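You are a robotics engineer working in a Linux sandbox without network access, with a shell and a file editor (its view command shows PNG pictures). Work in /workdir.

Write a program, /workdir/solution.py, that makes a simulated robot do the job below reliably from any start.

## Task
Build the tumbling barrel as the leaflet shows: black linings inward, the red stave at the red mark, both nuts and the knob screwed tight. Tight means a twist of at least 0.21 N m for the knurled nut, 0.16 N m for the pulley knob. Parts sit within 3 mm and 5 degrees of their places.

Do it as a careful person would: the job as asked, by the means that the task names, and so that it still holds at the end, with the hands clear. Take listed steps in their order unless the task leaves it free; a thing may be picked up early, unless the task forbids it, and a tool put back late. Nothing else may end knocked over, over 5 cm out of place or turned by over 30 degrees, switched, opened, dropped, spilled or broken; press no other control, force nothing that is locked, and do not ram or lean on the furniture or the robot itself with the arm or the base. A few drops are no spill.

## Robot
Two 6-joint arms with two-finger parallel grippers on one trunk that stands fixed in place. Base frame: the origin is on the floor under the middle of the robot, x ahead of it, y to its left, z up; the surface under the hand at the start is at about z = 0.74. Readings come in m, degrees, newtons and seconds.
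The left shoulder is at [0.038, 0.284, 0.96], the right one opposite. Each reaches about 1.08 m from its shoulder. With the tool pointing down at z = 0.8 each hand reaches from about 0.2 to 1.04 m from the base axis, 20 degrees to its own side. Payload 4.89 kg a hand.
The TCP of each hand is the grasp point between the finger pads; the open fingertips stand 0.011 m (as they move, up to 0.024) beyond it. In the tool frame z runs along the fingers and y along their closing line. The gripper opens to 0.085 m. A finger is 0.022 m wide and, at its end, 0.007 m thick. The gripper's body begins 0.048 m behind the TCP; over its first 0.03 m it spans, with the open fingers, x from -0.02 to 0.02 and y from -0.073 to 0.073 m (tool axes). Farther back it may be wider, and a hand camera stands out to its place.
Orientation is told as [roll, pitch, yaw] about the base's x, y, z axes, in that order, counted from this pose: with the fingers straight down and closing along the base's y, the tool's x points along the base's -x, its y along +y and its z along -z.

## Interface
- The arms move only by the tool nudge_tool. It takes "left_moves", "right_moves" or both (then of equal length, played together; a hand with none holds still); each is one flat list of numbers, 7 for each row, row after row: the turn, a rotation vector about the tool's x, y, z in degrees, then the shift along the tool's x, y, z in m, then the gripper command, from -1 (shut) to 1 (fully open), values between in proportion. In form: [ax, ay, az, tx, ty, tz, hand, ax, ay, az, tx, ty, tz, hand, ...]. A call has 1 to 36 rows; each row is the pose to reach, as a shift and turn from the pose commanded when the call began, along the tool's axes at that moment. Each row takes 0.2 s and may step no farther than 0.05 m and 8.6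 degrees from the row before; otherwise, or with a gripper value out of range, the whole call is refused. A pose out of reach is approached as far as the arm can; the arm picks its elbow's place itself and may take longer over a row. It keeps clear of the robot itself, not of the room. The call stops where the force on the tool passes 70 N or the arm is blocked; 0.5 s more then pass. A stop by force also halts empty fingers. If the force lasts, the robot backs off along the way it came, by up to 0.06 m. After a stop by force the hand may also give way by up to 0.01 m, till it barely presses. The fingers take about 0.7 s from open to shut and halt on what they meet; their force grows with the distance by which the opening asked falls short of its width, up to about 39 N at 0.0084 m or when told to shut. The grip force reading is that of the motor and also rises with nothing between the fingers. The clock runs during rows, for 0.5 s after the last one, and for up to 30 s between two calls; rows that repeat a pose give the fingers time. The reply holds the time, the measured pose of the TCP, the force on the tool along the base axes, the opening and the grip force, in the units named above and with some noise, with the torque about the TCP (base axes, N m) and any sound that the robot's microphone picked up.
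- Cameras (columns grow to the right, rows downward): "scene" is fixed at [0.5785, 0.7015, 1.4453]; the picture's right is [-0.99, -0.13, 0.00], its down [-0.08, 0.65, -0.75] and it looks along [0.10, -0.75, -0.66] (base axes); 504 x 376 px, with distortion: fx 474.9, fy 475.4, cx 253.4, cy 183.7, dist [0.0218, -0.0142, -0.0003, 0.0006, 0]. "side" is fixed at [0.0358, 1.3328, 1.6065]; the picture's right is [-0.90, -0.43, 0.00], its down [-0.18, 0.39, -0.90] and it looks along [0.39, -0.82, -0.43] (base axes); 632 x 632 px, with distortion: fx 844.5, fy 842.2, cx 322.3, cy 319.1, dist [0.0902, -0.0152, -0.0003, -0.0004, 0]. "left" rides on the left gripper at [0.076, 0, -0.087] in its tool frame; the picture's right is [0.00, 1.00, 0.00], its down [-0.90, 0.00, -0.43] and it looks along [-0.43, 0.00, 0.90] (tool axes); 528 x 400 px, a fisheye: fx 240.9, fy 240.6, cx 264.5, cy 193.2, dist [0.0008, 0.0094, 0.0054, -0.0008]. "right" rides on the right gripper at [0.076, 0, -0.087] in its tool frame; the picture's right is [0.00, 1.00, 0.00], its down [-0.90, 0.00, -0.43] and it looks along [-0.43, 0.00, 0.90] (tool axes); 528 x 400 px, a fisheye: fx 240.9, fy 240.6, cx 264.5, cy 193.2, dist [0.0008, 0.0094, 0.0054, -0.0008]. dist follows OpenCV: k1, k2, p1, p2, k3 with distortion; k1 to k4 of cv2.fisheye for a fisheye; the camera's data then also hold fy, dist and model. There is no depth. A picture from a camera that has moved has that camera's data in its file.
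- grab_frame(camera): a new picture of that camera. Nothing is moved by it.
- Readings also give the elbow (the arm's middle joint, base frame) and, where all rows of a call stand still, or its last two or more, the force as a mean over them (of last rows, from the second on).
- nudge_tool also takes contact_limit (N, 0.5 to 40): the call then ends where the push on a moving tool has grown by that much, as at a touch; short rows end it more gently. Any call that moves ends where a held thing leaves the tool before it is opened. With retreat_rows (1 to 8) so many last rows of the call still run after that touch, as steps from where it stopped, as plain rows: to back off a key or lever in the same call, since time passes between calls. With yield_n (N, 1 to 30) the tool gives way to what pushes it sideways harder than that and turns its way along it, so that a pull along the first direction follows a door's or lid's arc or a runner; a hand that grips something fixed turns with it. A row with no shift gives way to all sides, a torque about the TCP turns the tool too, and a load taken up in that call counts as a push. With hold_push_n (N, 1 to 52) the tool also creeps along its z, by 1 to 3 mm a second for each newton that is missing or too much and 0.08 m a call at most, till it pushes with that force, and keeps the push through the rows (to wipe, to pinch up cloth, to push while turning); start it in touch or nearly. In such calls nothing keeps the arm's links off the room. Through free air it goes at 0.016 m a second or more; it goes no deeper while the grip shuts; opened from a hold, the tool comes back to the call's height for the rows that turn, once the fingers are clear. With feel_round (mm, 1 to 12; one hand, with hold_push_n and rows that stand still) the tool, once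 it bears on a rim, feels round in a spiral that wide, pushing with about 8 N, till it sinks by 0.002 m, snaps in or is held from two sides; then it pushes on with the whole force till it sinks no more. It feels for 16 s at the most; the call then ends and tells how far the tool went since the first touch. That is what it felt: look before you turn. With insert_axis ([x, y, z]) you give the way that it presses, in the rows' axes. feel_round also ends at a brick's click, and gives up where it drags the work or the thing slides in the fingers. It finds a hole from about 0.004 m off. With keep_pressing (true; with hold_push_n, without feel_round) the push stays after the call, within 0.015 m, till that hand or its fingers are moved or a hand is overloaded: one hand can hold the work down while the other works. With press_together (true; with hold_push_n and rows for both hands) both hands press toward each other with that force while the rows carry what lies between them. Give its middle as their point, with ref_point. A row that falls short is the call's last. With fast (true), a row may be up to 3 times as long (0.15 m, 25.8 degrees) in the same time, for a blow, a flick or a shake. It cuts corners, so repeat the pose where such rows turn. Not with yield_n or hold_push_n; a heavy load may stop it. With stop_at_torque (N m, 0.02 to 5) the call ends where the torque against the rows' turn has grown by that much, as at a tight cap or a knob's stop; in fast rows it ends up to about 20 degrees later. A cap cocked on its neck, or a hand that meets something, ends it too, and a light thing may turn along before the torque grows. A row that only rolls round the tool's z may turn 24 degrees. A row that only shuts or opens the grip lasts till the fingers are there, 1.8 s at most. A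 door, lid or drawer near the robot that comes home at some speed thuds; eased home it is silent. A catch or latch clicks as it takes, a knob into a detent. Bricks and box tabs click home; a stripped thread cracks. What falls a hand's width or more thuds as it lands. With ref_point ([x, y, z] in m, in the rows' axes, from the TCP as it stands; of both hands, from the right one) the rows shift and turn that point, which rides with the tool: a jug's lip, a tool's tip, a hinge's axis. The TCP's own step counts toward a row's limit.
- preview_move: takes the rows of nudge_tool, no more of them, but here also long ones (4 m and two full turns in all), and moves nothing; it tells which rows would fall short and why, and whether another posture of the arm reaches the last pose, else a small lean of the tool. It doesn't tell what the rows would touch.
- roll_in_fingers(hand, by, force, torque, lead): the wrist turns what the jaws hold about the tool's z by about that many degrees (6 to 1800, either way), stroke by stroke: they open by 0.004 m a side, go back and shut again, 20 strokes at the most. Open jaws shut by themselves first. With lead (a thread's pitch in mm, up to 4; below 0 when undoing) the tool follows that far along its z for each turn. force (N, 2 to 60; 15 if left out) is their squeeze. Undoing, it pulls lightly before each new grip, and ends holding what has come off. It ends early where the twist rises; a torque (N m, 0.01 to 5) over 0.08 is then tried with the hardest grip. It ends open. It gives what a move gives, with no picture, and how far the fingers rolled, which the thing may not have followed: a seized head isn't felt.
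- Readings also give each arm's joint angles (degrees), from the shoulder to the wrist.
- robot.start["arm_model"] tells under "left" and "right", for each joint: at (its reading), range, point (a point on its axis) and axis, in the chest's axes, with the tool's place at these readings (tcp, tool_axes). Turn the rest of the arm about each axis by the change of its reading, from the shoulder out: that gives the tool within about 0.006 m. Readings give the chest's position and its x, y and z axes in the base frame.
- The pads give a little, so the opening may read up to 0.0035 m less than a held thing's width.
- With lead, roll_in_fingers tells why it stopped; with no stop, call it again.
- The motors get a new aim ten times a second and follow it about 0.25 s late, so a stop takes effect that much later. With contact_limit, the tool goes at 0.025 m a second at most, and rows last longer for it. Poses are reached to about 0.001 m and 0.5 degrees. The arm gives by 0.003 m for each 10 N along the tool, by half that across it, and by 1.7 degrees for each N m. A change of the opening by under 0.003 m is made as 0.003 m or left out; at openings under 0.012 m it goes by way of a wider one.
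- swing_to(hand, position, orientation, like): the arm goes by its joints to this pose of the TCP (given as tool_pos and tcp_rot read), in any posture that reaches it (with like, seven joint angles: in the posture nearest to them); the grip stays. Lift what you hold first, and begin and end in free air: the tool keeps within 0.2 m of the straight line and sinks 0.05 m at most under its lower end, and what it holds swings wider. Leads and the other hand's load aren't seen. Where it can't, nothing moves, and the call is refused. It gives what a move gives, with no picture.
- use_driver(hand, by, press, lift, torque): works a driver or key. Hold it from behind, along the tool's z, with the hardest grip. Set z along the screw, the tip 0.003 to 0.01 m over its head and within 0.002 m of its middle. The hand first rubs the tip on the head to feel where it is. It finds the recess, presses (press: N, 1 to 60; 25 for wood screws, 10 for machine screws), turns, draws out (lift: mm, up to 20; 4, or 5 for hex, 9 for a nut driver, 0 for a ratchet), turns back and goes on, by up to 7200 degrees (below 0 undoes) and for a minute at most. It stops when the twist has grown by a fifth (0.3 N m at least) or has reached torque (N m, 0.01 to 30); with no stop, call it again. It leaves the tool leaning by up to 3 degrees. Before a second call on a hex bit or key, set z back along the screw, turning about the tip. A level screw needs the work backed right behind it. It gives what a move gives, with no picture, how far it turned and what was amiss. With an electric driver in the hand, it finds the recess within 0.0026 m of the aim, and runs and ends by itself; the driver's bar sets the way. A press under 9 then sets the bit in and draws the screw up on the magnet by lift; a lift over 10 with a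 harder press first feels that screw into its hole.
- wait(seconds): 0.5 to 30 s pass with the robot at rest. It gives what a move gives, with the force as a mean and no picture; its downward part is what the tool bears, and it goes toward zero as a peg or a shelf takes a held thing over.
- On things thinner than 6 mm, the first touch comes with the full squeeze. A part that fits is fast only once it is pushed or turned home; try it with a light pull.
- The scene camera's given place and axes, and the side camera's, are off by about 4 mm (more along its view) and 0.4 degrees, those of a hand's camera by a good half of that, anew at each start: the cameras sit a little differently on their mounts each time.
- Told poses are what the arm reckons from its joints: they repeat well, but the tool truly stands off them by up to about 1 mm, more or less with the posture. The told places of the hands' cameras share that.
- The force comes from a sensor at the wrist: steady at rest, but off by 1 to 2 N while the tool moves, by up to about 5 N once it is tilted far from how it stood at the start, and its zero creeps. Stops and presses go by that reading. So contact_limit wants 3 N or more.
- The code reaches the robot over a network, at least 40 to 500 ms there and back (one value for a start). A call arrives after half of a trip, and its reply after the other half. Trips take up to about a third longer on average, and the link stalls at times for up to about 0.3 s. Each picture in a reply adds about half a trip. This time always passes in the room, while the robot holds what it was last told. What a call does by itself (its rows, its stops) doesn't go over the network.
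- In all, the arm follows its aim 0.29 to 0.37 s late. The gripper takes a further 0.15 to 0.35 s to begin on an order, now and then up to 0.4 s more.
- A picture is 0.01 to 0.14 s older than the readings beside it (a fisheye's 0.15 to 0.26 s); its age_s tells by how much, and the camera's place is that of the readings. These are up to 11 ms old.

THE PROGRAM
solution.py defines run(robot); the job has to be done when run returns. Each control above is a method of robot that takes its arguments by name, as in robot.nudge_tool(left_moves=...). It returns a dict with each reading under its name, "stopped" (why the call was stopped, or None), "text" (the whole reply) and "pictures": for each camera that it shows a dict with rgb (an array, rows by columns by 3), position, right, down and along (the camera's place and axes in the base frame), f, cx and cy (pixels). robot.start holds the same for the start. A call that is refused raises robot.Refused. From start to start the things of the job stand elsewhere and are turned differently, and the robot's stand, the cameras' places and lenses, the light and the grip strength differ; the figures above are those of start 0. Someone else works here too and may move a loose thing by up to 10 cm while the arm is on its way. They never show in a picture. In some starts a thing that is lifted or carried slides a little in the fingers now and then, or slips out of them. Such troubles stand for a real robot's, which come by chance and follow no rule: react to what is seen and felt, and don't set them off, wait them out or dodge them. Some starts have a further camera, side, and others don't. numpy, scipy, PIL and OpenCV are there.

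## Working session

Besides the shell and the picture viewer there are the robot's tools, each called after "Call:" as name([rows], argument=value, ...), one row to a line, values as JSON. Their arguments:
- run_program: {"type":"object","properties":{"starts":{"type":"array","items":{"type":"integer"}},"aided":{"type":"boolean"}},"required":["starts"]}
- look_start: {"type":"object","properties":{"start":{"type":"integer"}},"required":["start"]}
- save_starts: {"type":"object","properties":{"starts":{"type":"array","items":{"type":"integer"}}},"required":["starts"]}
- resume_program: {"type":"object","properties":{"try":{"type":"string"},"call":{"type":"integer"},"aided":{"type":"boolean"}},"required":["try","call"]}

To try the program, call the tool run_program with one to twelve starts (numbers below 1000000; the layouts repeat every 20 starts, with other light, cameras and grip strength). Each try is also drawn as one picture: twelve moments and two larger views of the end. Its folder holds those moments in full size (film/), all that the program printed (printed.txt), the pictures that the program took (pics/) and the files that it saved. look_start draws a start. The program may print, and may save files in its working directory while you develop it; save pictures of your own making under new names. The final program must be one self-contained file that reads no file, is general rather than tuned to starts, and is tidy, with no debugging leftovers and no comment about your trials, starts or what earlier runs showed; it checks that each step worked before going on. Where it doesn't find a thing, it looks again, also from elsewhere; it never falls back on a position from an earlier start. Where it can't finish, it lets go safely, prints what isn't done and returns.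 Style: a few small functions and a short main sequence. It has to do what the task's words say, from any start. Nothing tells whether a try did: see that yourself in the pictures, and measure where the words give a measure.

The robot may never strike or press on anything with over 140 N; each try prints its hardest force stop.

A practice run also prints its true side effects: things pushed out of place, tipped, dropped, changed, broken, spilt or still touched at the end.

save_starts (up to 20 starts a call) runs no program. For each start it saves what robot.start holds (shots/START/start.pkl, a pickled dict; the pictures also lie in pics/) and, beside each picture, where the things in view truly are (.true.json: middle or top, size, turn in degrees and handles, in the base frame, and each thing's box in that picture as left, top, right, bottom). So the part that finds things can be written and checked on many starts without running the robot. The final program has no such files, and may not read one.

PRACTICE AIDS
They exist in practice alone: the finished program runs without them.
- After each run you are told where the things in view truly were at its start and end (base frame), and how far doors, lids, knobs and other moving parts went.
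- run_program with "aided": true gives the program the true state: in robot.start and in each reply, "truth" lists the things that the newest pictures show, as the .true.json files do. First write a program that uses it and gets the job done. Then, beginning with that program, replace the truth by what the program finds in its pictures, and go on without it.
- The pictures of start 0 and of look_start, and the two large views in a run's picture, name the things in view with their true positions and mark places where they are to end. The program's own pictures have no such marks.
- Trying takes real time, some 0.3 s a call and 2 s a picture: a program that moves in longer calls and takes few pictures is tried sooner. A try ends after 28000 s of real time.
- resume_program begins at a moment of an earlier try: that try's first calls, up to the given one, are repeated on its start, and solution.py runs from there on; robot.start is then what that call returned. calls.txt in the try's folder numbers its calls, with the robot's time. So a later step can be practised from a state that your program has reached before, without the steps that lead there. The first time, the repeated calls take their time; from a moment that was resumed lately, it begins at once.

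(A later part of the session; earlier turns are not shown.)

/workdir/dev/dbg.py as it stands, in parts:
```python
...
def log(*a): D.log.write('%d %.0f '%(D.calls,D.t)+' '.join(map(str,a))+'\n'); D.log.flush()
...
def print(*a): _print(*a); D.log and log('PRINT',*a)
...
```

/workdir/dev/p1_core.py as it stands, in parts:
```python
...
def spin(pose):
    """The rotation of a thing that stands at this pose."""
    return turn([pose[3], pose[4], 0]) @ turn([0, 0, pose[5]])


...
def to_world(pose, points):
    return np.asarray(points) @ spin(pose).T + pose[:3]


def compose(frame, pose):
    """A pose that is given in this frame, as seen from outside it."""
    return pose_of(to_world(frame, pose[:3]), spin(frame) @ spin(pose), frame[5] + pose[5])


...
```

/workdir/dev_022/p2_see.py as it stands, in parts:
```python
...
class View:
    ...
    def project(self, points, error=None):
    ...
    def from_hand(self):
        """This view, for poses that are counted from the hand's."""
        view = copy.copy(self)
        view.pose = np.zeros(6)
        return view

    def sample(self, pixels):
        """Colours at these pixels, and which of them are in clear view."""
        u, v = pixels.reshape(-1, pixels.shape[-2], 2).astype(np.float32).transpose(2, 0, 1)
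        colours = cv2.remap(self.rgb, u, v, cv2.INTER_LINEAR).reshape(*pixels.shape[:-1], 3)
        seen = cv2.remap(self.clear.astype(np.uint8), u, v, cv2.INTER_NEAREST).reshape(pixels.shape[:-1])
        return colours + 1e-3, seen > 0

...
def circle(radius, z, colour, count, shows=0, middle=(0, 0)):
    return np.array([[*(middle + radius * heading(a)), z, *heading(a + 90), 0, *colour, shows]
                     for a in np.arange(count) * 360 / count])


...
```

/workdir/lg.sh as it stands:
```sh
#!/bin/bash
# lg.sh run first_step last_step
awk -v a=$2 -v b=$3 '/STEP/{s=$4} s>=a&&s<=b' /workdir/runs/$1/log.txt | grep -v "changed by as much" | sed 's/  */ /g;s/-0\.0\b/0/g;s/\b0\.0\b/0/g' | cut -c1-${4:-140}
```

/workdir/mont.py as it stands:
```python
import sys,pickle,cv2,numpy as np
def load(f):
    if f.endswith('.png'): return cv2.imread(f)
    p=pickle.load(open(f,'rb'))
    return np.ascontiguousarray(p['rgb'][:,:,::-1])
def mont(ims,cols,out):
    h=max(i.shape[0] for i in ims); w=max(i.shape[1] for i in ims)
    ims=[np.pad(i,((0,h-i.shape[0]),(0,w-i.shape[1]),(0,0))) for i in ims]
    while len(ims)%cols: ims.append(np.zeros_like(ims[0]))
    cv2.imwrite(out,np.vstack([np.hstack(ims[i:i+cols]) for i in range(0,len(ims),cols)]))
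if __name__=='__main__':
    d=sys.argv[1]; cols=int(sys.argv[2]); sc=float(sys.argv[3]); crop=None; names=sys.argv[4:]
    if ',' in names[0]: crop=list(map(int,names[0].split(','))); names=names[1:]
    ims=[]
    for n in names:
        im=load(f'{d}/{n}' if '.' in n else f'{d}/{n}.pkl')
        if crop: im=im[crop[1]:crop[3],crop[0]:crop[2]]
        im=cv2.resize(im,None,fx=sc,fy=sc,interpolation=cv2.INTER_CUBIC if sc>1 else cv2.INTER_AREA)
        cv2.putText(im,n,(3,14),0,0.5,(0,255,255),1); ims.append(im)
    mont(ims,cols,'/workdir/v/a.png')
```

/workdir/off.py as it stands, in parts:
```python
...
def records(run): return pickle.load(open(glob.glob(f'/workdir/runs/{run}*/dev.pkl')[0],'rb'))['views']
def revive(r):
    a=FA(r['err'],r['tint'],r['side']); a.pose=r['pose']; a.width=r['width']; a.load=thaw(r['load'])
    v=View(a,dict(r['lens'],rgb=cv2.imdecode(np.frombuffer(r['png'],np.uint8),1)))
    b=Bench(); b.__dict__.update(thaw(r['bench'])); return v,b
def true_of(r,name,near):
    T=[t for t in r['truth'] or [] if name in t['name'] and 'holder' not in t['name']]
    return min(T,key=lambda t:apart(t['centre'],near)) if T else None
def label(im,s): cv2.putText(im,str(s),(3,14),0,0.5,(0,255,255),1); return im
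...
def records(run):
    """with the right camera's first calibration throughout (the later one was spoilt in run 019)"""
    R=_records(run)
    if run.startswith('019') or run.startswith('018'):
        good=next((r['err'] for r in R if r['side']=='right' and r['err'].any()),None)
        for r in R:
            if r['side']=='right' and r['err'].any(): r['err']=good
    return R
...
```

Call:
run_program(starts=[19,15,11], aided=true)

```text
start 19: the program ran to its end; ended at 721 s after 388 calls; force stops 0; side effects: none; picture: runs/026_start19/film.png
truly, at the start (base frame, m): barrel foot middle [0.822, -0.025, 0.824], turned 84.0 degrees; barrel stave middle [0.727, 0.272, 0.806], turned 93.0 degrees; barrel stave middle [0.777, 0.274, 0.806], turned 93.0 degrees; barrel stave middle [0.827, 0.276, 0.806], turned 93.0 degrees; barrel stave middle [0.877, 0.279, 0.806], turned 93.0 degrees; red hatch stave middle [0.731, 0.192, 0.806], turned 93.0 degrees; barrel stave middle [0.781, 0.194, 0.806], turned 93.0 degrees; barrel stave middle [0.831, 0.196, 0.806], turned 93.0 degrees; barrel stave middle [0.881, 0.199, 0.806], turned 93.0 degrees; lifter bar middle [0.759, 0.338, 0.8], turned -87.0 degrees; lifter bar middle [0.839, 0.342, 0.8], turned -87.0 degrees; barrel top plate middle [0.841, -0.262, 0.776], turned 1.0 degrees; nylon spacer middle [0.663, -0.048, 0.744], turned -111.0 degrees; nylon spacer middle [0.652, 0.044, 0.744], turned 122.0 degrees; belt pulley middle [0.792, -0.426, 0.748], turned -116.0 degrees; knurled nut middle [0.692, -0.244, 0.746], turned 44.0 degrees
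truly, at the end (base frame, m): barrel foot middle [0.719, -0.005, 0.824], turned 85.0 degrees; barrel stave middle [0.659, -0.024, 0.812], turned 107.0 degrees; barrel stave middle [0.69, -0.061, 0.812], turned 152.0 degrees; barrel stave middle [0.738, -0.064, 0.812], turned -163.0 degrees; barrel stave middle [0.818, -0.046, 0.8], turned -117.0 degrees; red hatch stave middle [0.779, 0.013, 0.812], turned -73.0 degrees; barrel stave middle [0.748, 0.051, 0.812], turned -28.0 degrees; barrel stave middle [0.701, 0.056, 0.812], turned 17.0 degrees; barrel stave middle [0.663, 0.025, 0.812], turned 63.0 degrees; lifter bar middle [0.716, -0.034, 0.806], turned -95.0 degrees; lifter bar middle [0.721, 0.025, 0.806], turned -95.0 degrees; barrel top plate middle [0.841, -0.262, 0.776], turned 1.0 degrees; nylon spacer middle [0.623, -0.158, 0.744], turned -112.0 degrees; nylon spacer middle [0.622, 0.154, 0.744], turned 122.0 degrees; belt pulley middle [0.792, -0.426, 0.748], turned -116.0 degrees; knurled nut middle [0.692, -0.244, 0.746], turned 44.0 degrees
Trouble with a stave: the barrel is no longer where it was.
Trouble with a stave: the left arm cannot reach [ 0.817 -0.047  0.947  0.     0.    62.248].
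Trouble with a stave: the left arm cannot reach [ 0.817 -0.047  0.947  0.     0.    62.248].
Trouble with a stave: the left arm cannot reach [ 0.817 -0.047  0.947  0.     0.    62.248].
Trouble with a stave: the left arm cannot reach [ 0.817 -0.047  0.947  0.     0.    62.248].
Trouble with a stave: the left arm cannot reach [ 0.817 -0.047  0.947  0.     0.    62.248].
Trouble with a stave: the left arm cannot reach [ 0.817 -0.047  0.947  0.     0.    62.248].
Not done: a stave, clearing the left hand, the top plate, the spacer, the spacer, the nut, the nut, tightening the nut, tightening the nut, tightening the nut, tightening the nut, tightening the nut, the pulley, the knob, tightening the knob, tightening the knob, clearing the right hand.
calls 388 t 721.0 views 72

start 15: the program ran to its end; ended at 245 s after 126 calls; force stops 0; side effects: none; picture: runs/026_start15/film.png
truly, at the start (base frame, m): barrel foot middle [0.753, -0.017, 0.824], turned 179.0 degrees; barrel stave middle [0.614, 0.236, 0.806], turned 114.0 degrees; barrel stave middle [0.659, 0.256, 0.806], turned 114.0 degrees; barrel stave middle [0.705, 0.276, 0.806], turned 114.0 degrees; barrel stave middle [0.751, 0.297, 0.806], turned 114.0 degrees; red hatch stave middle [0.646, 0.163, 0.806], turned 114.0 degrees; barrel stave middle [0.692, 0.183, 0.806], turned 114.0 degrees; barrel stave middle [0.738, 0.203, 0.806], turned 114.0 degrees; barrel stave middle [0.783, 0.224, 0.806], turned 114.0 degrees; lifter bar middle [0.619, 0.31, 0.8], turned -66.0 degrees; lifter bar middle [0.692, 0.342, 0.8], turned -66.0 degrees; barrel top plate middle [0.729, -0.251, 0.776], turned -94.0 degrees; nylon spacer middle [0.587, 0.024, 0.744], turned -1.0 degrees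; nylon spacer middle [0.83, -0.394, 0.744], turned 147.0 degrees; belt pulley middle [0.678, -0.471, 0.748], turned 56.0 degrees; knurled nut middle [0.555, -0.24, 0.746], turned -82.0 degrees
truly, at the end (base frame, m): barrel foot middle [0.721, -0.006, 0.824], turned 180.0 degrees; barrel stave middle [0.614, 0.236, 0.806], turned 114.0 degrees; barrel stave middle [0.659, 0.256, 0.806], turned 114.0 degrees; barrel stave middle [0.705, 0.276, 0.806], turned 114.0 degrees; barrel stave middle [0.751, 0.297, 0.806], turned 114.0 degrees; red hatch stave middle [0.646, 0.163, 0.806], turned 114.0 degrees; barrel stave middle [0.692, 0.183, 0.806], turned 114.0 degrees; barrel stave middle [0.738, 0.203, 0.806], turned 114.0 degrees; barrel stave middle [0.783, 0.224, 0.806], turned 114.0 degrees; lifter bar middle [0.792, 0.094, 0.794], turned -11.0 degrees; lifter bar middle [0.692, 0.342, 0.8], turned -66.0 degrees; barrel top plate middle [0.729, -0.251, 0.776], turned -94.0 degrees; nylon spacer middle [0.537, 0.023, 0.744], turned -1.0 degrees; nylon spacer middle [0.83, -0.394, 0.744], turned 147.0 degrees; belt pulley middle [0.678, -0.471, 0.748], turned 56.0 degrees; knurled nut middle [0.555, -0.24, 0.746], turned -82.0 degrees
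Trouble with a lifter bar: the lifter bar has slid in the fingers.
dev stop
calls 126 t 244.8 views 31

start 11: the program ran to its end; ended at 544 s after 304 calls; force stops 0; side effects: none; picture: runs/026_start11/film.png
truly, at the start (base frame, m): barrel foot middle [0.616, 0.016, 0.824], turned -88.0 degrees; barrel stave middle [0.533, 0.294, 0.806], turned 82.0 degrees; barrel stave middle [0.583, 0.287, 0.806], turned 82.0 degrees; barrel stave middle [0.632, 0.28, 0.806], turned 82.0 degrees; barrel stave middle [0.682, 0.273, 0.806], turned 82.0 degrees; red hatch stave middle [0.522, 0.214, 0.806], turned 82.0 degrees; barrel stave middle [0.572, 0.207, 0.806], turned 82.0 degrees; barrel stave middle [0.621, 0.2, 0.806], turned 82.0 degrees; barrel stave middle [0.671, 0.193, 0.806], turned 82.0 degrees; lifter bar middle [0.577, 0.353, 0.8], turned -98.0 degrees; lifter bar middle [0.656, 0.342, 0.8], turned -98.0 degrees; barrel top plate middle [0.677, -0.25, 0.776], turned 77.0 degrees; nylon spacer middle [0.47, 0.092, 0.744], turned 33.0 degrees; nylon spacer middle [0.481, -0.18, 0.744], turned -82.0 degrees; belt pulley middle [0.501, -0.433, 0.748], turned -118.0 degrees; knurled nut middle [0.464, -0.251, 0.746], turned -58.0 degrees
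truly, at the end (base frame, m): barrel foot middle [0.616, 0.016, 0.824], turned -88.0 degrees; barrel stave middle [0.512, 0.047, 0.8], turned 69.0 degrees; barrel stave middle [0.591, 0.074, 0.812], turned 24.0 degrees; barrel stave middle [0.673, 0.043, 0.812], turned -66.0 degrees; barrel stave middle [0.638, 0.076, 0.812], turned -21.0 degrees; red hatch stave middle [0.558, -0.009, 0.812], turned 114.0 degrees; barrel stave middle [0.675, -0.006, 0.812], turned -111.0 degrees; barrel stave middle [0.595, -0.043, 0.812], turned 159.0 degrees; barrel stave middle [0.643, -0.04, 0.812], turned -156.0 degrees; lifter bar middle [0.615, 0.046, 0.806], turned -88.0 degrees; lifter bar middle [0.616, -0.014, 0.806], turned -88.0 degrees; barrel top plate middle [0.677, -0.25, 0.776], turned 77.0 degrees; nylon spacer middle [0.47, 0.092, 0.744], turned 33.0 degrees; nylon spacer middle [0.481, -0.18, 0.744], turned -82.0 degrees; belt pulley middle [0.501, -0.433, 0.748], turned -118.0 degrees; knurled nut middle [0.464, -0.251, 0.746], turned -58.0 degrees
Trouble with a stave: the barrel is no longer where it was.
dev stop
calls 304 t 543.8 views 64
```

```bash
cd /workdir && ./lg.sh 026_start15 3 3 200; ./lg.sh 026_start19 3 12 150 | grep -v "STOP\|draw_post\|close_on\| grip " | head -120; ./lg.sh 026_start11 3 12 150 | grep  "has_slid\|has_moved\|set_post\|press_home" | cut -d' ' -f3-12 | paste - - - | cut -c1-200
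```

```text
87 162 STEP 3 a lifter bar
92 170 look 22 draw_post [619.1 309.6 915.9|0.1 -0.1 -65.9] 
92 170 fit draw_post m0.60 d [0.3 0 0|0 0 0] 
94 175 feel close_on [0.3 -0.2 0|0.1 -0.1 0.1] F [0.7 0.4 0.6] w 0.0283
95 177 grip 0.0119 F [0.7 0.8 0.7] 27.9
97 180 feel carry_post [0.2 -0.1 -0.5|0.2 0 0.1] F [0.4 0.8 0.1] w 0.0119
99 181 look 23 carry_post [619.2 309.7 874.6|0.1 -0.1 -65.9] held truth off [-0.3 -0.1 0.4] tilt 0
99 181 fit has_slid m1.00 d [1.0 0 0|0 0 0] 
101 207 feel carry_post [0.5 -0.4 -0.1|0.1 0 -0.2] F [ 0.5 1. -0.2] w 0.0119
103 208 look 24 carry_post [791.6 93.8 874.8|0.1 0 -11.3] held truth off [0.4 0.2 0.2] tilt 0
103 208 fit has_slid m1.00 d [3.3 0 0|0 0 0] 
103 208 PRINT Trouble with a lifter bar: the lifter bar has slid in the fingers.
103 208 LOST at [791.6 93.8 874.8|0.1 0 -11.3] w 0.0119
105 210 look 25 recover [791.6 93.8 874.8|0.1 0 -11.3] held truth off [0.4 0.2 0.2] tilt 0
112 223 look 26 views_round [869.0 139.8 979.9|-0.1 0 -149.5] 
115 228 look 27 views_round [745.6 171.0 980.2|-0.1 -0.1 -59.6] 
120 235 look 28 views_round [850.0 78.3 979.9|0.2 0.1 -14.7] 
123 240 look 29 views_round [714.5 48.1 979.5|0.2 -0.1 30.4] 
126 245 look 30 views_round [837.7 16.6 979.7|0 -0.1 120.7] 
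126 245 [('barrel foot', [0.721, -0.006, 0.824], 0), ('barrel stave', [0.738, 0.203, 0.806], 0), ('lifter bar', [0.792, 0.094, 0.794], 0)]
126 245 PRINT dev stop
126 245 PRINT calls 126 t 244.8 views 31
110 188 STEP 3 a lifter bar
118 203 feel carry_post [0.6 -0.5 0.5|-0.2 0 -0.1] F [ 0.5 0. -0.3] w 0.012
120 204 look 24 carry_post [759.8 337.3 875.3|-0.2 0.1 -87.5] held truth off [-0.8 0.3 -0.3] tilt 0
120 204 fit has_slid m1.00 d [0.1 0 0|0 0 0] 
121 208 feel carry_post [0 -0.4 0.2|-0.2 -0.1 -0.2] F [ 0.6 -0.6 0. ] w 0.012
123 209 look 25 carry_post [710.6 365.2 875.2|-0.2 -0.1 -88.4] held truth off [-0.9 0.3 -0.2] tilt 0
123 209 fit has_slid m1.00 d [0.1 0 0|0 0 0] 
124 221 feel carry_post [0.2 -0.7 0.3|0.2 -0.1 0.1] F [ 0.1 0.2 -0.4] w 0.012
126 222 look 26 carry_post [668.9 100.2 875.3|0.1 -0.1 -92.9] held truth off [-0.8 1. -0.3] tilt 0
126 222 fit has_slid m0.83 d [-0.1 0 0|0 0 0] 
127 230 feel carry_post [-0.4 -0.5 0.2|-0.2 0.1 -0.1] F [-0.7 -0.1 0.2] w 0.012
129 231 look 27 carry_post [715.1 -34.7 875.3|-0.2 0.1 -95.4] held truth off [-0.8 -0.1 -0.3] tilt 0
129 231 fit has_slid m1.00 d [-0.2 0 0|0 0 0] 
129 231 fit barrel_has_moved m0.91 d [0.1 -0.1 0|0 0 -0.2] 
130 232 feel set_post [-0.3 -0.4 0.3|-0.2 0.1 -0.1] F [-0.7 -0.1 0.1] w 0.012
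131 236 feel press_home [0.6 -0.4 4.2|-0.2 0.1 -0.1] F [ 0.9 -0.8 0.3] w 0.012
133 239 STEP 4 a lifter bar
143 254 feel carry_post [0 -0.4 -0.1|-0.1 0 0] F [ 0. -0.3 -0.9] w 0.012
145 255 look 29 carry_post [839.1 341.1 874.7|-0.1 0 -87.4] held truth off [-1. -0.1 0.3] tilt 0
145 255 fit has_slid m1.00 d [0.6 0 0|0 0 0] 
146 262 feel carry_post [-0.4 0.2 -0.8|-0.2 -0.2 0.2] F [ 0.3 -0.2 0. ] w 0.012
150 265 look 30 carry_post [710.2 369.6 875.0|-0.2 -0.2 -89.3] held truth off [-0.5 0.7 1. ] tilt 0
150 265 fit has_slid m1.00 d [0.6 0 0|0 0 0] 
151 278 feel carry_post [0.2 -0.4 0.9|-0.4 -0.1 0.4] F [ 0.2 0.1 -0.1] w 0.012
155 281 look 31 carry_post [669.4 100.2 875.2|0.1 -0.1 -93.9] held truth off [-0.8 0.5 0.8] tilt 0
155 281 fit has_slid m0.83 d [0.6 0 0|0 0 0] 
156 287 feel carry_post [0.5 -0.4 0.2|0.2 0 0] F [-0.3 -0.5 -0.1] w 0.012
158 288 look 32 carry_post [721.3 25.0 875.0|0.2 0 -95.3] held truth off [-0.9 0.6 -0. ] tilt 0
158 288 fit has_slid m1.00 d [0.3 0 0|0 0 0] 
158 288 fit barrel_has_moved m0.89 d [0 0.2 0|0 0 -0.5] 
159 289 feel set_post [0.4 -0.5 0|0.2 0 0] F [-0.6 -0.4 -0.2] w 0.012
160 292 feel press_home [0.5 -0.7 19.4|0.2 0 0] F [ 0.2 -0.9 0.6] w 0.012
161 293 feel press_home [-0.1 -0.1 19.3|0 0 0] F [ 0.1 -0.9 0.7] w 0.012
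162 295 feel press_home [0 0 19.2|0 0 0] F [ 0.1 -1. 0.4] w 0.012
164 300 feel press_home [0 0 3.8|0 -0.1 0] F [-0.1 -0.3 1.8] w 0.012
166 303 STEP 5 a stave
174 318 feel carry_post [0 -0.5 0|-0.2 0.2 0.2] F [-0.1 -0.2 -0.8] w 0.0099
176 319 look 34 carry_post [730.8 190.8 886.8|-0.2 0.2 92.8] held truth off [ 1.4 -0.4 0.2] tilt 0
176 319 fit has_slid m0.00 d [0 0 0|0 0 0] 
177 324 feel carry_post [0.3 -0.1 -0.1|-0.1 0.2 0.3] F [ 0.2 -0.4 -0.5] w 0.0099
181 328 look 35 carry_post [763.3 119.0 886.7|-0.1 0.2 19.0] held truth off [1.2 0.7 0.3] tilt 0
181 328 fit has_slid m0.00 d [0 0 0|0 0 0] 
182 334 feel carry_post [-0.8 -0.6 -0.6|0 0.1 -0.3] F [-0.1 0.3 0. ] w 0.0099
184 335 look 36 carry_post [822.3 18.6 886.5|0 0 -73.0] held truth off [0.8 0.5 0.5] tilt 0
184 335 fit has_slid m0.00 d [0 0 0|0 0 0] 
184 335 fit barrel_has_moved m0.74 d [0.3 0.2 0|0 0 -0.3] 
185 338 feel set_post [-0.8 -0.5 0.2|0 0 -0.2] F [ 0.8 -0.1 -0.5] w 0.0099
186 342 feel press_home [-0.2 -0.4 4.1|0.1 0 -0.2] F [-0.1 -0.1 1. ] w 0.0099
188 344 STEP 6 a stave
196 359 feel carry_post [0.2 0.7 -0.6|-0.1 -0.1 0] F [ 0. -0.4 -0.3] w 0.0099
200 363 look 38 carry_post [780.9 193.9 887.1|-0.1 -0.1 92.6] held truth off [ 0.2 -0. 0.9] tilt 0
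200 363 fit has_slid m0.00 d [0 0 0|0 0 0] 
201 368 feel carry_post [-0.3 0.2 0.4|0.1 0 0] F [-0.5 -0.2 0. ] w 0.0099
203 369 look 39 carry_post [785.3 111.5 887.6|0.1 0 -3.6] held truth off [0.7 0.5 0.4] tilt 0
203 369 fit has_slid m0.00 d [0 0 0|0 0 0] 
204 371 feel carry_post [-0.4 0.4 0.8|0.1 0 0.1] F [ 0. 0. -0.6] w 0.0099
208 374 look 40 carry_post [775.3 86.6 886.7|0.1 0 -27.7] held truth off [0.5 0.6 0.3] tilt 0
208 374 fit has_slid m0.00 d [0 0 0|0 0 0] 
208 374 fit barrel_has_moved m0.80 d [0.1 0.3 0|0 0 -0.7] 
209 377 feel set_post [0.1 0.3 0|0.1 0 0.1] F [ 0.1 0. -0.2] w 0.0099
210 381 feel press_home [-0.2 0.1 3.6|0.1 0 0.1] F [-0.4 -0.6 1.5] w 0.0099
212 384 STEP 7 a stave
220 398 feel carry_post [0.2 0.1 -0.4|-0.3 0 -0.2] F [-0.6 -0.8 -0.4] w 0.0099
222 399 look 42 carry_post [830.9 196.0 886.4|-0.3 0 92.4] held truth off [ 1.2 -1.1 0.6] tilt 0
222 399 fit has_slid m0.00 d [0 0 0|0 0 0] 
223 407 feel carry_post [0.1 0.9 -0.6|-0.3 -0.1 -0.1] F [-0.1 -0.2 -0.1] w 0.0099
227 411 look 43 carry_post [675.0 120.3 886.1|-0.3 0 25.5] held truth off [ 0.9 -0.4 -3.1] tilt 0
227 411 fit has_slid m0.00 d [0 0 0|0 0 0] 
228 413 feel carry_post [0.2 -0.9 -0.5|-0.2 -0.1 0] F [-0.1 -0.5 -0.1] w 0.0099
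230 414 look 44 carry_post [678.4 94.6 886.7|-0.2 -0.1 17.2] held truth off [ 0.7 0.4 -3.7] tilt 0
230 414 fit has_slid m0.00 d [0 0 0|0 0 0] 
230 414 fit barrel_has_moved m0.91 d [-0.3 0.6 0|0 0 0.5] 
231 417 feel set_post [0.4 -1.1 -0.3|-0.2 0 0] F [-0.3 0.2 -0.2] w 0.0099
232 420 feel press_home [-0.2 -0.6 7.7|-0.2 -0.1 0] F [0.5 0. 1.3] w 0.0099
234 423 STEP 8 a stave
242 436 feel carry_post [0.6 -0.8 -0.6|-0.2 -0.1 0.2] F [ 0.2 -0.4 -0.5] w 0.0099
246 439 look 46 carry_post [881.2 198.6 887.2|-0.2 0 92.8] held truth off [ 1.5 -0.9 0.8] tilt 0
246 439 fit has_slid m0.00 d [0 0 0|0 0 0] 
247 450 feel carry_post [0.3 0.2 0.7|-0.2 0 0.2] F [0.3 0.1 0. ] w 0.0099
249 451 look 47 carry_post [669.8 118.2 887.5|-0.2 0 70.8] held truth off [ 1.3 -0.8 1.5] tilt 0
249 451 fit has_slid m0.00 d [0 0 0|0 0 0] 
250 456 feel carry_post [0.7 0.5 0.5|0.2 0.1 -0.1] F [ 0. 0.5 -0.6] w 0.0099
252 457 look 48 carry_post [620.1 38.3 887.5|0.1 0.2 62.1] held truth off [ 1. -0.6 1.5] tilt 0
252 457 fit has_slid m0.00 d [0 0 0|0 0 0] 
252 457 fit barrel_has_moved m0.90 d [-0.9 0.6 0|0 0 0.1] 
253 460 feel set_post [0.4 0.6 0.1|0.1 0.2 -0.1] F [-0.4 -0.3 0.3] w 0.0099
254 463 feel press_home [0.8 0.3 18.1|0.1 0 -0.1] F [-0.2 -0.2 1.1] w 0.0099
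255 464 feel press_home [0 -0.1 18.0|0 0.1 0] F [0. 0.1 1.2] w 0.0099
256 466 feel press_home [-0.1 -0.2 17.6|-0.1 0 0] F [-0.3 -0.4 -0.5] w 0.0099
258 486 feel press_home [0.1 0.2 2.7|0.1 0 0] F [-0.7 -2.9 12.5] w 0.0099
260 489 STEP 9 a stave
270 505 feel carry_post [0.7 0.8 -0.5|0.6 0 -0.1] F [-0.4 0.1 -1. ] w 0.0099
274 509 look 50 carry_post [728.1 271.1 886.4|-0.3 0.1 -87.5] held truth off [ 0.8 -0.1 0.6] tilt 1
274 509 fit has_slid m0.00 d [0 0 0|0 0 0] 
275 516 feel carry_post [-0.1 0 -0.1|-0.3 0 -0.4] F [ 0.6 0.1 -0.6] w 0.0099
279 520 look 51 carry_post [668.3 122.3 887.6|-0.3 0 -80.0] held truth off [1.1 0.5 0.4] tilt 1
279 520 fit has_slid m0.00 d [0 0 0|0 0 0] 
280 528 feel carry_post [0.2 0 0.8|-0.4 -0.1 0] F [ 0.1 0.2 -0.7] w 0.0099
284 532 look 52 carry_post [613.5 -27.8 886.8|0.1 -0.2 -72.3] held truth off [1.6 0.9 0.2] tilt 1
284 532 fit has_slid m0.00 d [0 0 0|0 0 0] 
284 532 fit barrel_has_moved m0.92 d [-0.2 0.1 0|0 0 -0.5] 
285 534 feel set_post [0.7 0.1 -0.2|0.1 -0.2 0.5] F [-0.6 -0.3 -0.4] w 0.0099
286 538 feel press_home [-0.2 0.1 4.3|0 -0.1 0.4] F [-1.1 -0.8 1.3] w 0.0099
288 541 STEP 10 a stave
298 555 feel carry_post [-0.1 0 -0.2|0.1 0.1 -0.2] F [ 0.4 -0.4 -0.8] w 0.0099
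300 556 look 54 carry_post [777.0 273.6 886.6|0.1 0.1 -87.6] held truth off [-0.3 0.1 0.4] tilt 0
300 556 fit has_slid m0.00 d [0 0 0|0 0 0] 
301 570 feel carry_post [-1.0 -0.1 -0.9|0.3 0.2 -0.1] F [ 0.1 -0.2 -0.3] w 0.0099
305 574 look 55 carry_post [848.9 4.8 887.2|0.3 0.2 -57.1] held truth off [ 0.1 0.2 -0.2] tilt 0
305 574 fit has_slid m0.00 d [0 0 0|0 0 0] 
306 586 feel carry_post [0 0.1 -0.4|0.3 -0.1 -0.2] F [ 0.8 -1. -0.6] w 0.0099
310 589 look 56 carry_post [665.7 -125.1 886.4|-0.2 0.1 -31.3] held truth off [ 0.2 0.4 -0.4] tilt 0
310 589 fit has_slid m0.00 d [0 0 0|0 0 0] 
311 592 feel carry_post [-0.3 0.2 -0.2|-0.4 0 -0.2] F [ 0.3 -0.9 0.1] w 0.0099
313 593 look 57 carry_post [660.3 -95.1 886.6|-0.3 -0.1 -28.0] held truth off [ 0.4 0.6 -0.6] tilt 0
313 593 fit has_slid m0.00 d [0 0 0|0 0 0] 
313 593 fit barrel_has_moved m0.93 d [-0.1 -0.1 0|0 0 1.0] 
314 596 feel set_post [-0.1 0.3 -1.1|-0.4 0 -0.3] F [-0.4 -0.8 -0.5] w 0.0099
315 600 feel press_home [0.5 -0.3 4.3|-0.3 -0.1 -0.2] F [ 0.4 -0.5 1.2] w 0.0099
317 602 STEP 11 a stave
fit has_slid m1.00 d [1.1 0 0|0 0 0] 	fit has_slid m1.00 d [1.0 0 0|0 0 0] 	fit has_slid m1.00 d [1.0 0 0|0 0 0] 
fit barrel_has_moved m0.89 d [-0.1 0.1 0|0 0 0.4] 	feel set_post [0.2 0.2 -0.1|-0.2 0.2 0.1] F [ 0.	feel press_home [0.4 0.1 4.1|-0.1 0.2 0.1] F [ 0.2
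fit has_slid m1.00 d [1.9 0 0|0 0 0] 	fit has_slid m1.00 d [1.9 0 0|0 0 0] 	fit has_slid m1.00 d [2.0 0 0|0 0 0] 
fit barrel_has_moved m0.79 d [-0.1 -0.1 0|0 0 0.1] 	feel set_post [-0.1 -0.3 0.6|0 0.1 0] F [ 0.3	feel press_home [0.1 0 18.0|0.1 0.1 0] F [-0.4 -0.1
feel press_home [-0.2 0.1 3.1|0 0 0] F [-0.9 -0.3	fit has_slid m1.00 d [1.1 0 0|0 0 0] 	fit has_slid m1.00 d [1.0 0 0|0 0 0] 
fit has_slid m1.00 d [1.0 0 0|0 0 0] 	fit has_slid m1.00 d [1.0 0 0|0 0 0] 	fit barrel_has_moved m0.87 d [-0.3 0 0|0 0 0.4] 
feel set_post [-0.4 0.1 -0.5|0 0.2 0.1] F [ 0.3	feel press_home [-0.2 -0.1 3.9|0 0.2 0.1] F [ 0.3	fit has_slid m1.00 d [0.7 0 0|0 0 0] 
fit has_slid m1.00 d [0.7 0 0|0 0 0] 	fit has_slid m1.00 d [0.8 0 0|0 0 0] 	fit has_slid m1.00 d [0.7 0 0|0 0 0] 
fit has_slid m1.00 d [0.8 0 0|0 0 0] 	fit barrel_has_moved m0.82 d [-0.1 0.1 0|0 0 -0.1] 	feel set_post [0.4 -0.4 0.4|0 0 0] F [-0.2 -0.8
feel press_home [0.8 -0.3 4.5|0 0.1 0] F [-0.3 -0.9	fit has_slid m1.00 d [1.6 0 0|0 0 0] 	fit has_slid m1.00 d [1.6 0 0|0 0 0] 
fit has_slid m1.00 d [1.6 0 0|0 0 0] 	fit barrel_has_moved m0.66 d [-0.1 0.2 0|0 0 0] 	feel set_post [-0.1 0.2 0.3|0 -0.2 -0.1] F [ 1.
feel press_home [0 -0.2 3.8|0 -0.2 -0.1] F [ 0.4	fit has_slid m1.00 d [0.5 0 0|0 0 0] 	fit has_slid m1.00 d [0.6 0 0|0 0 0] 
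fit has_slid m1.00 d [0.4 0 0|0 0 0] 	fit barrel_has_moved m0.80 d [0.6 -0.1 0|0 0 -0.2] 	feel set_post [-0.6 -0.5 0|0 -0.1 0] F [-0.5 -0.1
feel press_home [0 -0.9 4.1|0 -0.1 0] F [ 0.	fit has_slid m1.00 d [0.8 0 0|0 0 0] 	fit has_slid m1.00 d [0.7 0 0|0 0 0] 
fit has_slid m1.00 d [0.7 0 0|0 0 0] 	fit barrel_has_moved m0.72 d [0.5 0 0|0 0 0.3] 	feel set_post [-0.5 -0.5 -0.5|0 0 0.1] F [ 0.5
feel press_home [-0.3 -0.6 3.9|0.1 0 0.1] F [-0.3 0.	fit has_slid m1.00 d [0.6 0 0|0 0 0] 	fit has_slid m1.00 d [0.4 0 0|0 0 0] 
fit has_slid m1.00 d [0.4 0 0|0 0 0] 	fit barrel_has_moved m0.64 d [-0.4 0.2 0|0 0 0.8] 	feel set_post [0.4 0.3 -0.3|0 0 0.1] F [-0.2 -0.2
feel press_home [0.4 0 3.6|0 0.1 0.1] F [-0.1 -0.2	fit has_slid m0.00 d [0 0 0|0 0 0] 	fit has_slid m0.00 d [0 0 0|0 0 0] 
fit has_slid m0.00 d [0 0 0|0 0 0] 	fit barrel_has_moved m0.93 d [-0.1 0.5 0|0 0 0.5] 	feel set_post [0.3 0.7 0.4|-0.1 0 -0.1] F [-0.8 -0.2
feel press_home [0.8 0.5 3.5|-0.1 0.1 -0.1] F [ 0.1	fit has_slid m1.00 d [0.4 0 0|0 0 0] 	fit has_slid m1.00 d [0.5 0 0|0 0 0] 
fit has_slid m1.00 d [0.4 0 0|0 0 0] 	fit has_slid m1.00 d [0.4 0 0|0 0 0] 	fit barrel_has_moved m0.55 d [-0.4 -0.5 0|0 0 1.6] 
```

```bash
cd /workdir && python3 - <<'E'
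from off import *
ims=[]
for run,ids in (('026_start19',[24,26,34,36,42,43,48]),('026_start15',[23,24]),('026_start11',[20,30,45])):
    R=records(run)
    for i in ids:
        r=R[i]
        if r['load'] is None: r=R[i+1]
        v,b=revive(r); k,held=v.arm.load; h=v.from_hand()
        im=np.clip((v.lens['rgb']/255.)**0.6*255,0,255).astype(np.uint8)
        x0,y0=215,110; im=cv2.resize(im[y0:370,x0:315],None,fx=3,fy=3,interpolation=cv2.INTER_CUBIC)
        for c in h.project(to_world(held,k.corners)): cv2.circle(im,tuple(((c-[x0,y0]+.5)*3).astype(int)),1,(0,255,0),-1)
        ims.append(label(np.ascontiguousarray(im[:,:,::-1]),f"{run[4:]} {r['n']}"))
mont(ims,6,'v/a.png')
E
```

```text
(no output)
```

View /workdir/v/a.png

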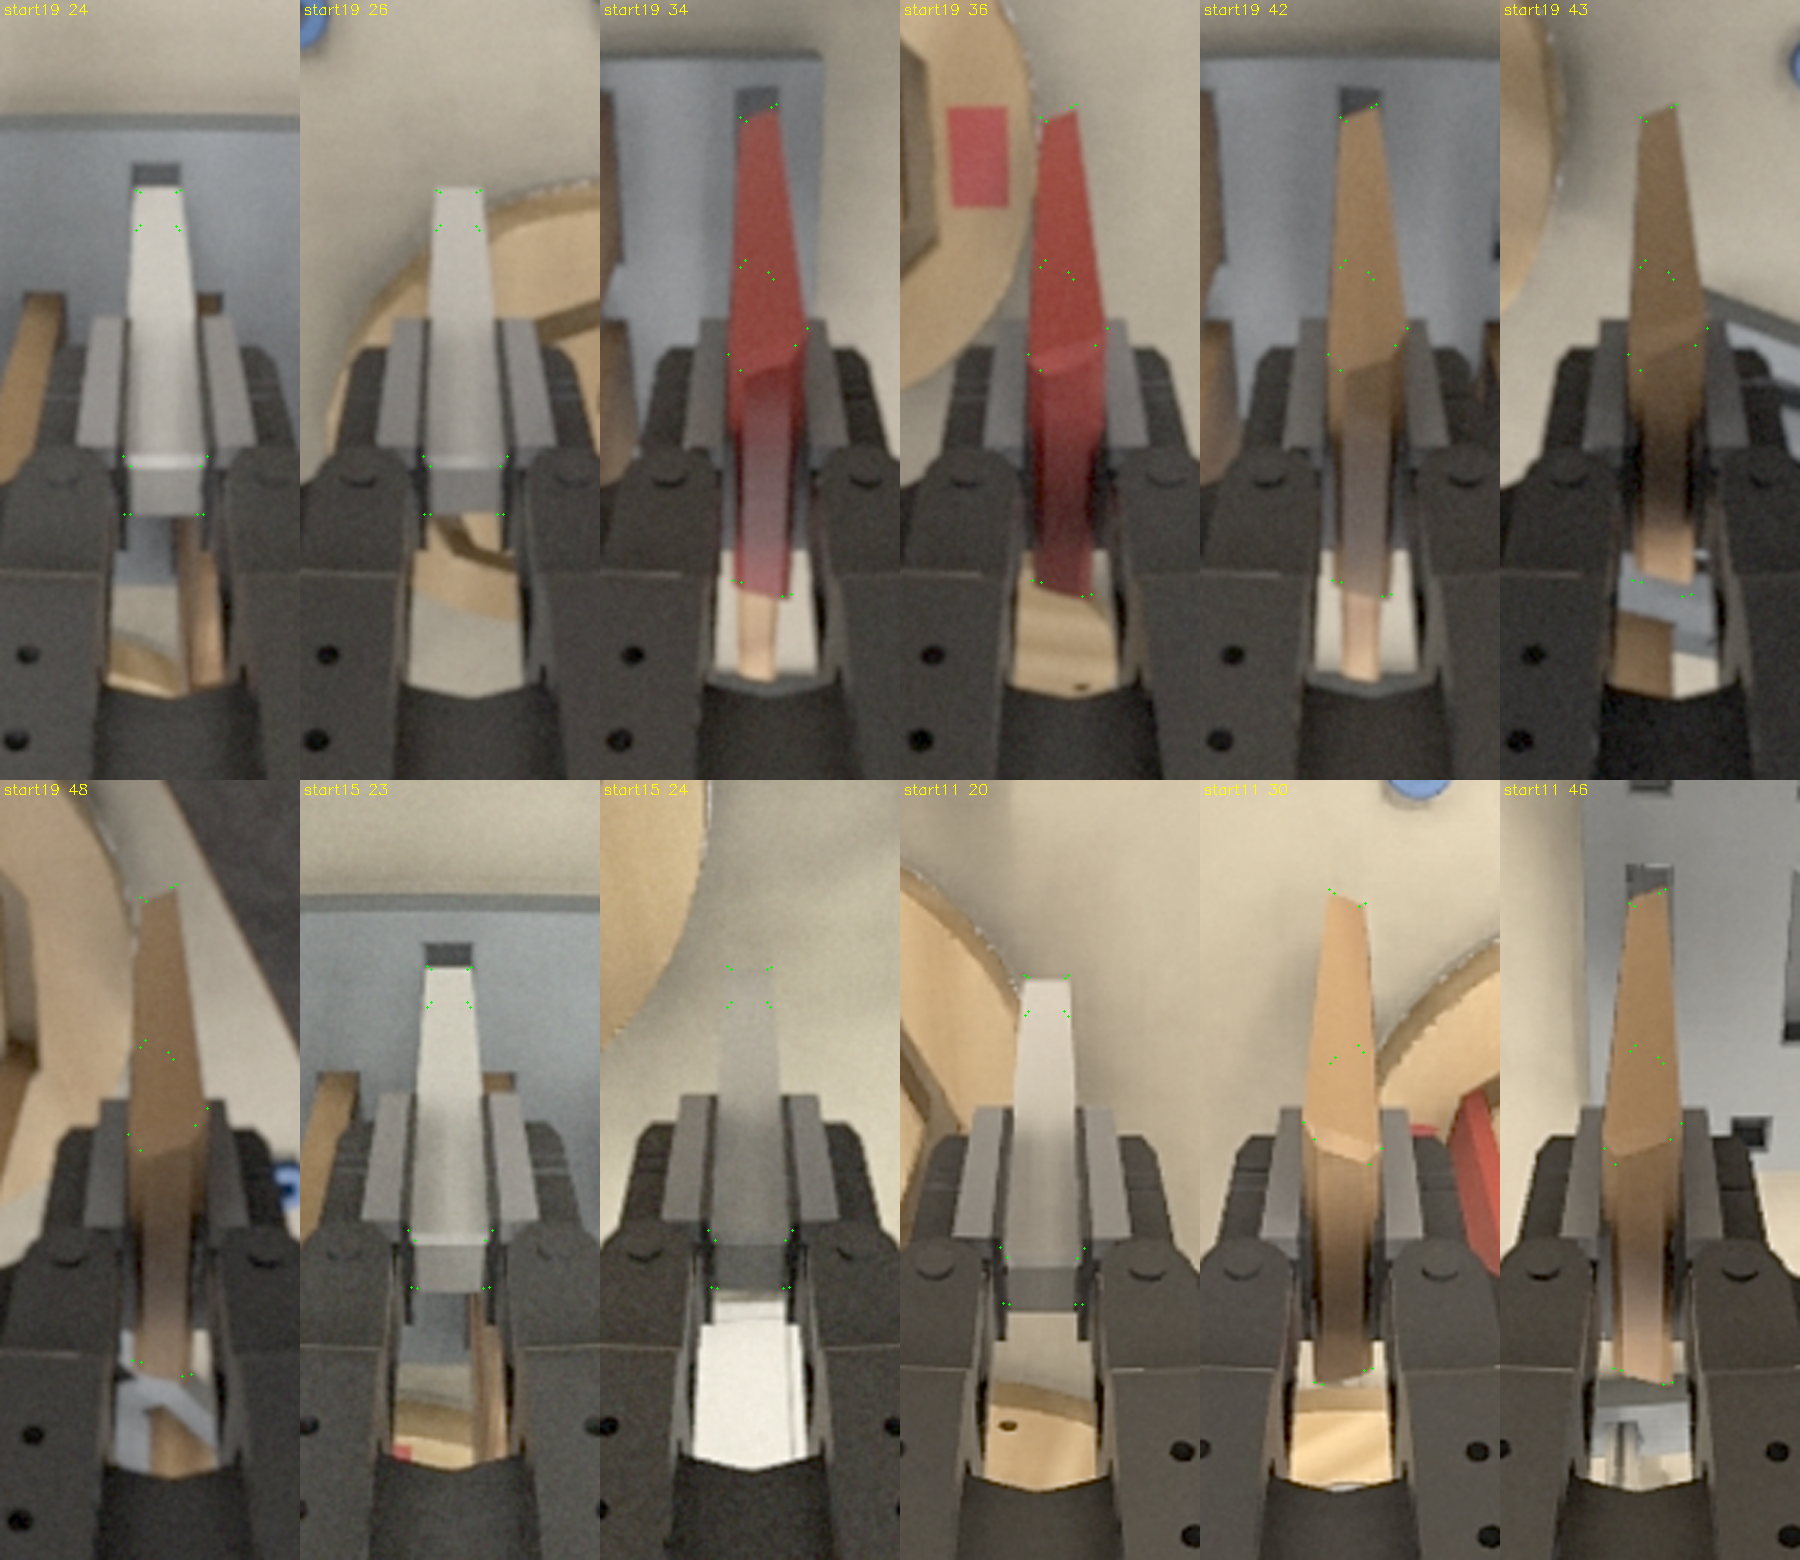

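```bash
cd /workdir && cat > f30.py <<'E'
from off import *
def hold_scores(view,kind,held):
    view=view.from_hand()
    shifts=np.stack(np.meshgrid(np.arange(-8,8.1,0.25),[0],np.arange(-30,3.1,0.25),indexing='ij'),-1).reshape(-1,3)/1000
    rings=to_world(held,kind.corners).reshape(4,4,3)
    def strength(ring,side):
        ends=ring[np.argsort(side*ring[:,0])[:2]]
        px=view.project(np.linspace(*ends,9)[2:-2]+shifts[:,None])
        step=np.log(view.sample(px+(0,1))[0]/view.sample(px-(0,1))[0]).mean(1)
        s=np.linalg.norm(step,axis=1); return s/(s+0.2)
    return shifts,np.array([strength(rings[0],1),strength(rings[2],1),strength(rings[3],1),strength(rings[3],-1)])
if __name__=='__main__':
  out=[]
  for run in sys.argv[1:]:
    for r in records(run):
        if r['load'] is None or r['load'][0][1] not in('stave','lifter bar') or r['who'] not in('carry_post','line_up'): continue
        v,b=revive(r); k,held=v.arm.load
        c=to_world(compose(v.pose,held),[0,0,k.height/2]); t=true_of(r,k.name,c)
        if t is None: continue
        off=((t['centre']-c)@spin(v.pose))*1000
        if np.abs(off).max()>35: continue
        sh,S=hold_scores(v,k,held)
        sc=np.array([1,.4,.6,1])@S+0.35*np.exp(-np.sum(sh**2,1)/2/.0015**2)
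        i=sc.argmax(); far=np.linalg.norm(sh-sh[i],axis=1)>.0035
        e=sh[i]*1000-off; out.append([*e,sc[i],sc[i]-sc[far].max()])
        if np.abs(e[[0,2]]).max()>1.6 or np.abs(off).max()>2.5 or out[-1][-1]<.2: print(run,r['n'],k.name,'true',off.round(1),'est',sh[i]*1000,'score %.2f margin %.2f'%tuple(out[-1][3:]),S[:,i].round(2))
  out=np.array(out); print(len(out),'mean',out.mean(0),'sd',out.std(0),'min',out.min(0))
E
python3 f30.py 026_start19 026_start15 026_start11; python3 f30.py 022_start0 022_start19 022_start10 022_start15 022_start11 022_start12 022_start13 022_start14 022_start16 022_start17 022_start18 022_start6 020_start3 020_start8 019_start7 019_start1
```

```text
026_start19 24 lifter bar true [-0.8  0.3 -0.3] est [-0.5  0.   0.5] score 2.53 margin 0.17 [0.72 0.59 0.7  0.84]
026_start19 27 lifter bar true [-0.8 -0.1 -0.3] est [-0.5  0.   0.5] score 2.27 margin 0.20 [0.73 0.34 0.72 0.66]
026_start19 43 stave true [ 0.9 -0.4 -3.1] est [-1.    0.   -1.25] score 2.07 margin 0.39 [0.75 0.31 0.58 0.65]
026_start19 44 stave true [ 0.7  0.4 -3.7] est [-1.  0. -1.] score 2.13 margin 0.48 [0.71 0.38 0.65 0.66]
026_start19 60 stave true [ 1.1  0.3 -6.4] est [ 0.25  0.   -5.5 ] score 2.05 margin 0.26 [0.67 0.55 0.48 0.88]
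026_start19 61 stave true [ 1.   0.2 -6.5] est [-0.25  0.   -4.75] score 1.81 margin 0.25 [0.57 0.51 0.44 0.78]
026_start15 24 lifter bar true [0.4 0.2 0.2] est [0.   0.   0.75] score 1.82 margin 0.18 [0.15 0.4  0.73 0.77]
026_start11 17 lifter bar true [1.  0.8 0.1] est [-2.25  0.    3.  ] score 1.74 margin 0.05 [0.58 0.33 0.44 0.75]
026_start11 32 stave true [ 1.5 -0.3 -0.2] est [-0.25  0.    0.5 ] score 2.51 margin 0.92 [0.69 0.54 0.65 0.89]
026_start11 34 stave true [ 1.3  0.3 -0.1] est [0.25 0.   1.5 ] score 2.27 margin 0.64 [0.77 0.25 0.52 0.88]
026_start11 36 stave true [ 1.6 -0.8 -0.1] est [0.25 0.   1.5 ] score 2.08 margin 0.36 [0.56 0.29 0.51 0.89]
026_start11 39 stave true [0.4 0.4 0.4] est [-1.25  0.    0.5 ] score 2.21 margin 0.54 [0.79 0.59 0.16 0.85]
69 mean [-0.5748 -0.2036  0.5944  2.2501  0.5743] sd [0.7333 0.5489 0.6142 0.222  0.1808] min [-3.2228 -1.1683 -0.4019  1.745   0.0527]
022_start0 33 stave true [  0.1   0.3 -15.5] est [ -0.25   0.   -13.75] score 2.06 margin 0.38 [0.76 0.39 0.51 0.84]
022_start0 38 stave true [  0.6   0.4 -15.5] est [ -0.25   0.   -13.75] score 2.03 margin 0.35 [0.74 0.41 0.47 0.84]
022_start0 43 stave true [  1.   -0.  -15.5] est [ -0.25   0.   -13.75] score 1.99 margin 0.36 [0.7  0.39 0.51 0.83]
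022_start0 48 stave true [  0.3  -0.4 -15.2] est [ -0.75   0.   -13.  ] score 1.98 margin 0.36 [0.75 0.38 0.44 0.81]
022_start0 54 stave true [-1.   0.2 -5.1] est [-1.75  0.   -3.5 ] score 2.00 margin 0.43 [0.7  0.47 0.44 0.84]
022_start0 59 stave true [ 0.4 -0.3 -1.1] est [-0.75  0.    0.25] score 1.94 margin 0.17 [0.58 0.29 0.11 0.88]
022_start19 43 stave true [-0.2 -0.8 -4.4] est [-1.75  0.   -1.25] score 1.75 margin 0.46 [0.51 0.36 0.43 0.72]
022_start19 48 stave true [  3.8   0.2 -15.5] est [  2.   0. -13.] score 1.55 margin 0.16 [0.45 0.32 0.34 0.77]
022_start19 53 stave true [ 2.1 -0.6 -9.6] est [ 0.75  0.   -7.  ] score 1.57 margin 0.22 [0.4  0.4  0.42 0.76]
022_start10 26 stave true [ 0.3  1.2 -4.5] est [-3.5  0.  -2.5] score 1.97 margin 0.13 [0.81 0.21 0.35 0.86]
022_start10 33 stave true [1.6 0.9 0.6] est [-0.25  0.    1.25] score 2.08 margin 0.39 [0.55 0.47 0.41 0.85]
022_start15 47 stave true [ 0.6  0.  -0.7] est [0.5  0.   0.25] score 1.87 margin 0.18 [0.28 0.22 0.52 0.86]
022_start15 51 stave true [-0.2 -0.6 -2.9] est [-2.25  0.   -1.  ] score 2.15 margin 0.37 [0.76 0.67 0.2  0.91]
022_start11 23 stave true [ 1.8 -0.4  0.4] est [-0.25  0.    2.  ] score 2.36 margin 0.68 [0.79 0.6  0.61 0.82]
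022_start13 25 stave true [-0.7 -0.   0.2] est [-0.75  0.    0.5 ] score 1.84 margin 0.06 [0.3  0.36 0.37 0.88]
022_start13 27 stave true [-1.   0.8 -0.1] est [-0.5   0.   -0.25] score 1.74 margin 0.15 [0.18 0.47 0.32 0.86]
022_start16 23 stave true [-0.6 -0.3  0. ] est [-0.25  0.    0.  ] score 1.63 margin 0.01 [0.49 0.46 0.51 0.3 ]
022_start16 29 stave true [-0.8 -0.9 -0.2] est [-0.5   0.   -0.75] score 1.78 margin 0.10 [0.31 0.51 0.17 0.87]
022_start16 31 stave true [-1.9 -0.  -0.5] est [-1.75  0.    0.  ] score 1.76 margin 0.17 [0.51 0.28 0.24 0.82]
022_start18 31 stave true [ 0.2 -0.5  1. ] est [-0.75  0.    2.75] score 2.12 margin 0.57 [0.72 0.39 0.63 0.81]
022_start18 38 stave true [-0.1  0.5  0.3] est [-0.25  0.    1.75] score 1.92 margin 0.15 [0.53 0.34 0.37 0.86]
022_start6 23 stave true [-0.7  0.6  0.5] est [-1.    0.    0.75] score 1.72 margin 0.18 [0.39 0.46 0.45 0.63]
020_start8 25 stave true [ 0.7  0.  -0.8] est [0.25 0.   1.  ] score 2.40 margin 0.60 [0.81 0.26 0.57 0.87]
020_start8 27 stave true [-0.1 -0.9 -0. ] est [-0.5  0.   1. ] score 2.03 margin 0.16 [0.47 0.38 0.45 0.88]
020_start8 31 stave true [-0.8 -0.1 -0.3] est [-0.75  0.   -0.25] score 2.07 margin 0.16 [0.29 0.47 0.63 0.91]
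020_start8 35 stave true [-1.4 -0.5 -1.3] est [-2.25  0.    0.5 ] score 2.10 margin 0.18 [0.8  0.35 0.37 0.83]
019_start7 24 lifter bar true [ 0.3  0.8 -1.6] est [-0.25  0.    0.  ] score 2.43 margin 0.36 [0.69 0.62 0.57 0.81]
019_start7 30 stave true [ 0.6 -0.3  0.6] est [0.25 0.   1.  ] score 1.43 margin 0.00 [0.3  0.22 0.66 0.37]
019_start7 40 stave true [ 0.2 -0.6 -3.8] est [-1.5   0.   -1.25] score 1.75 margin 0.36 [0.48 0.38 0.53 0.65]
171 mean [-0.4443 -0.1328  0.646   2.1202  0.4366] sd [0.6401 0.517  0.6831 0.222  0.1529] min [-3.8073 -1.7364 -1.0496  1.4259  0.0046]
```

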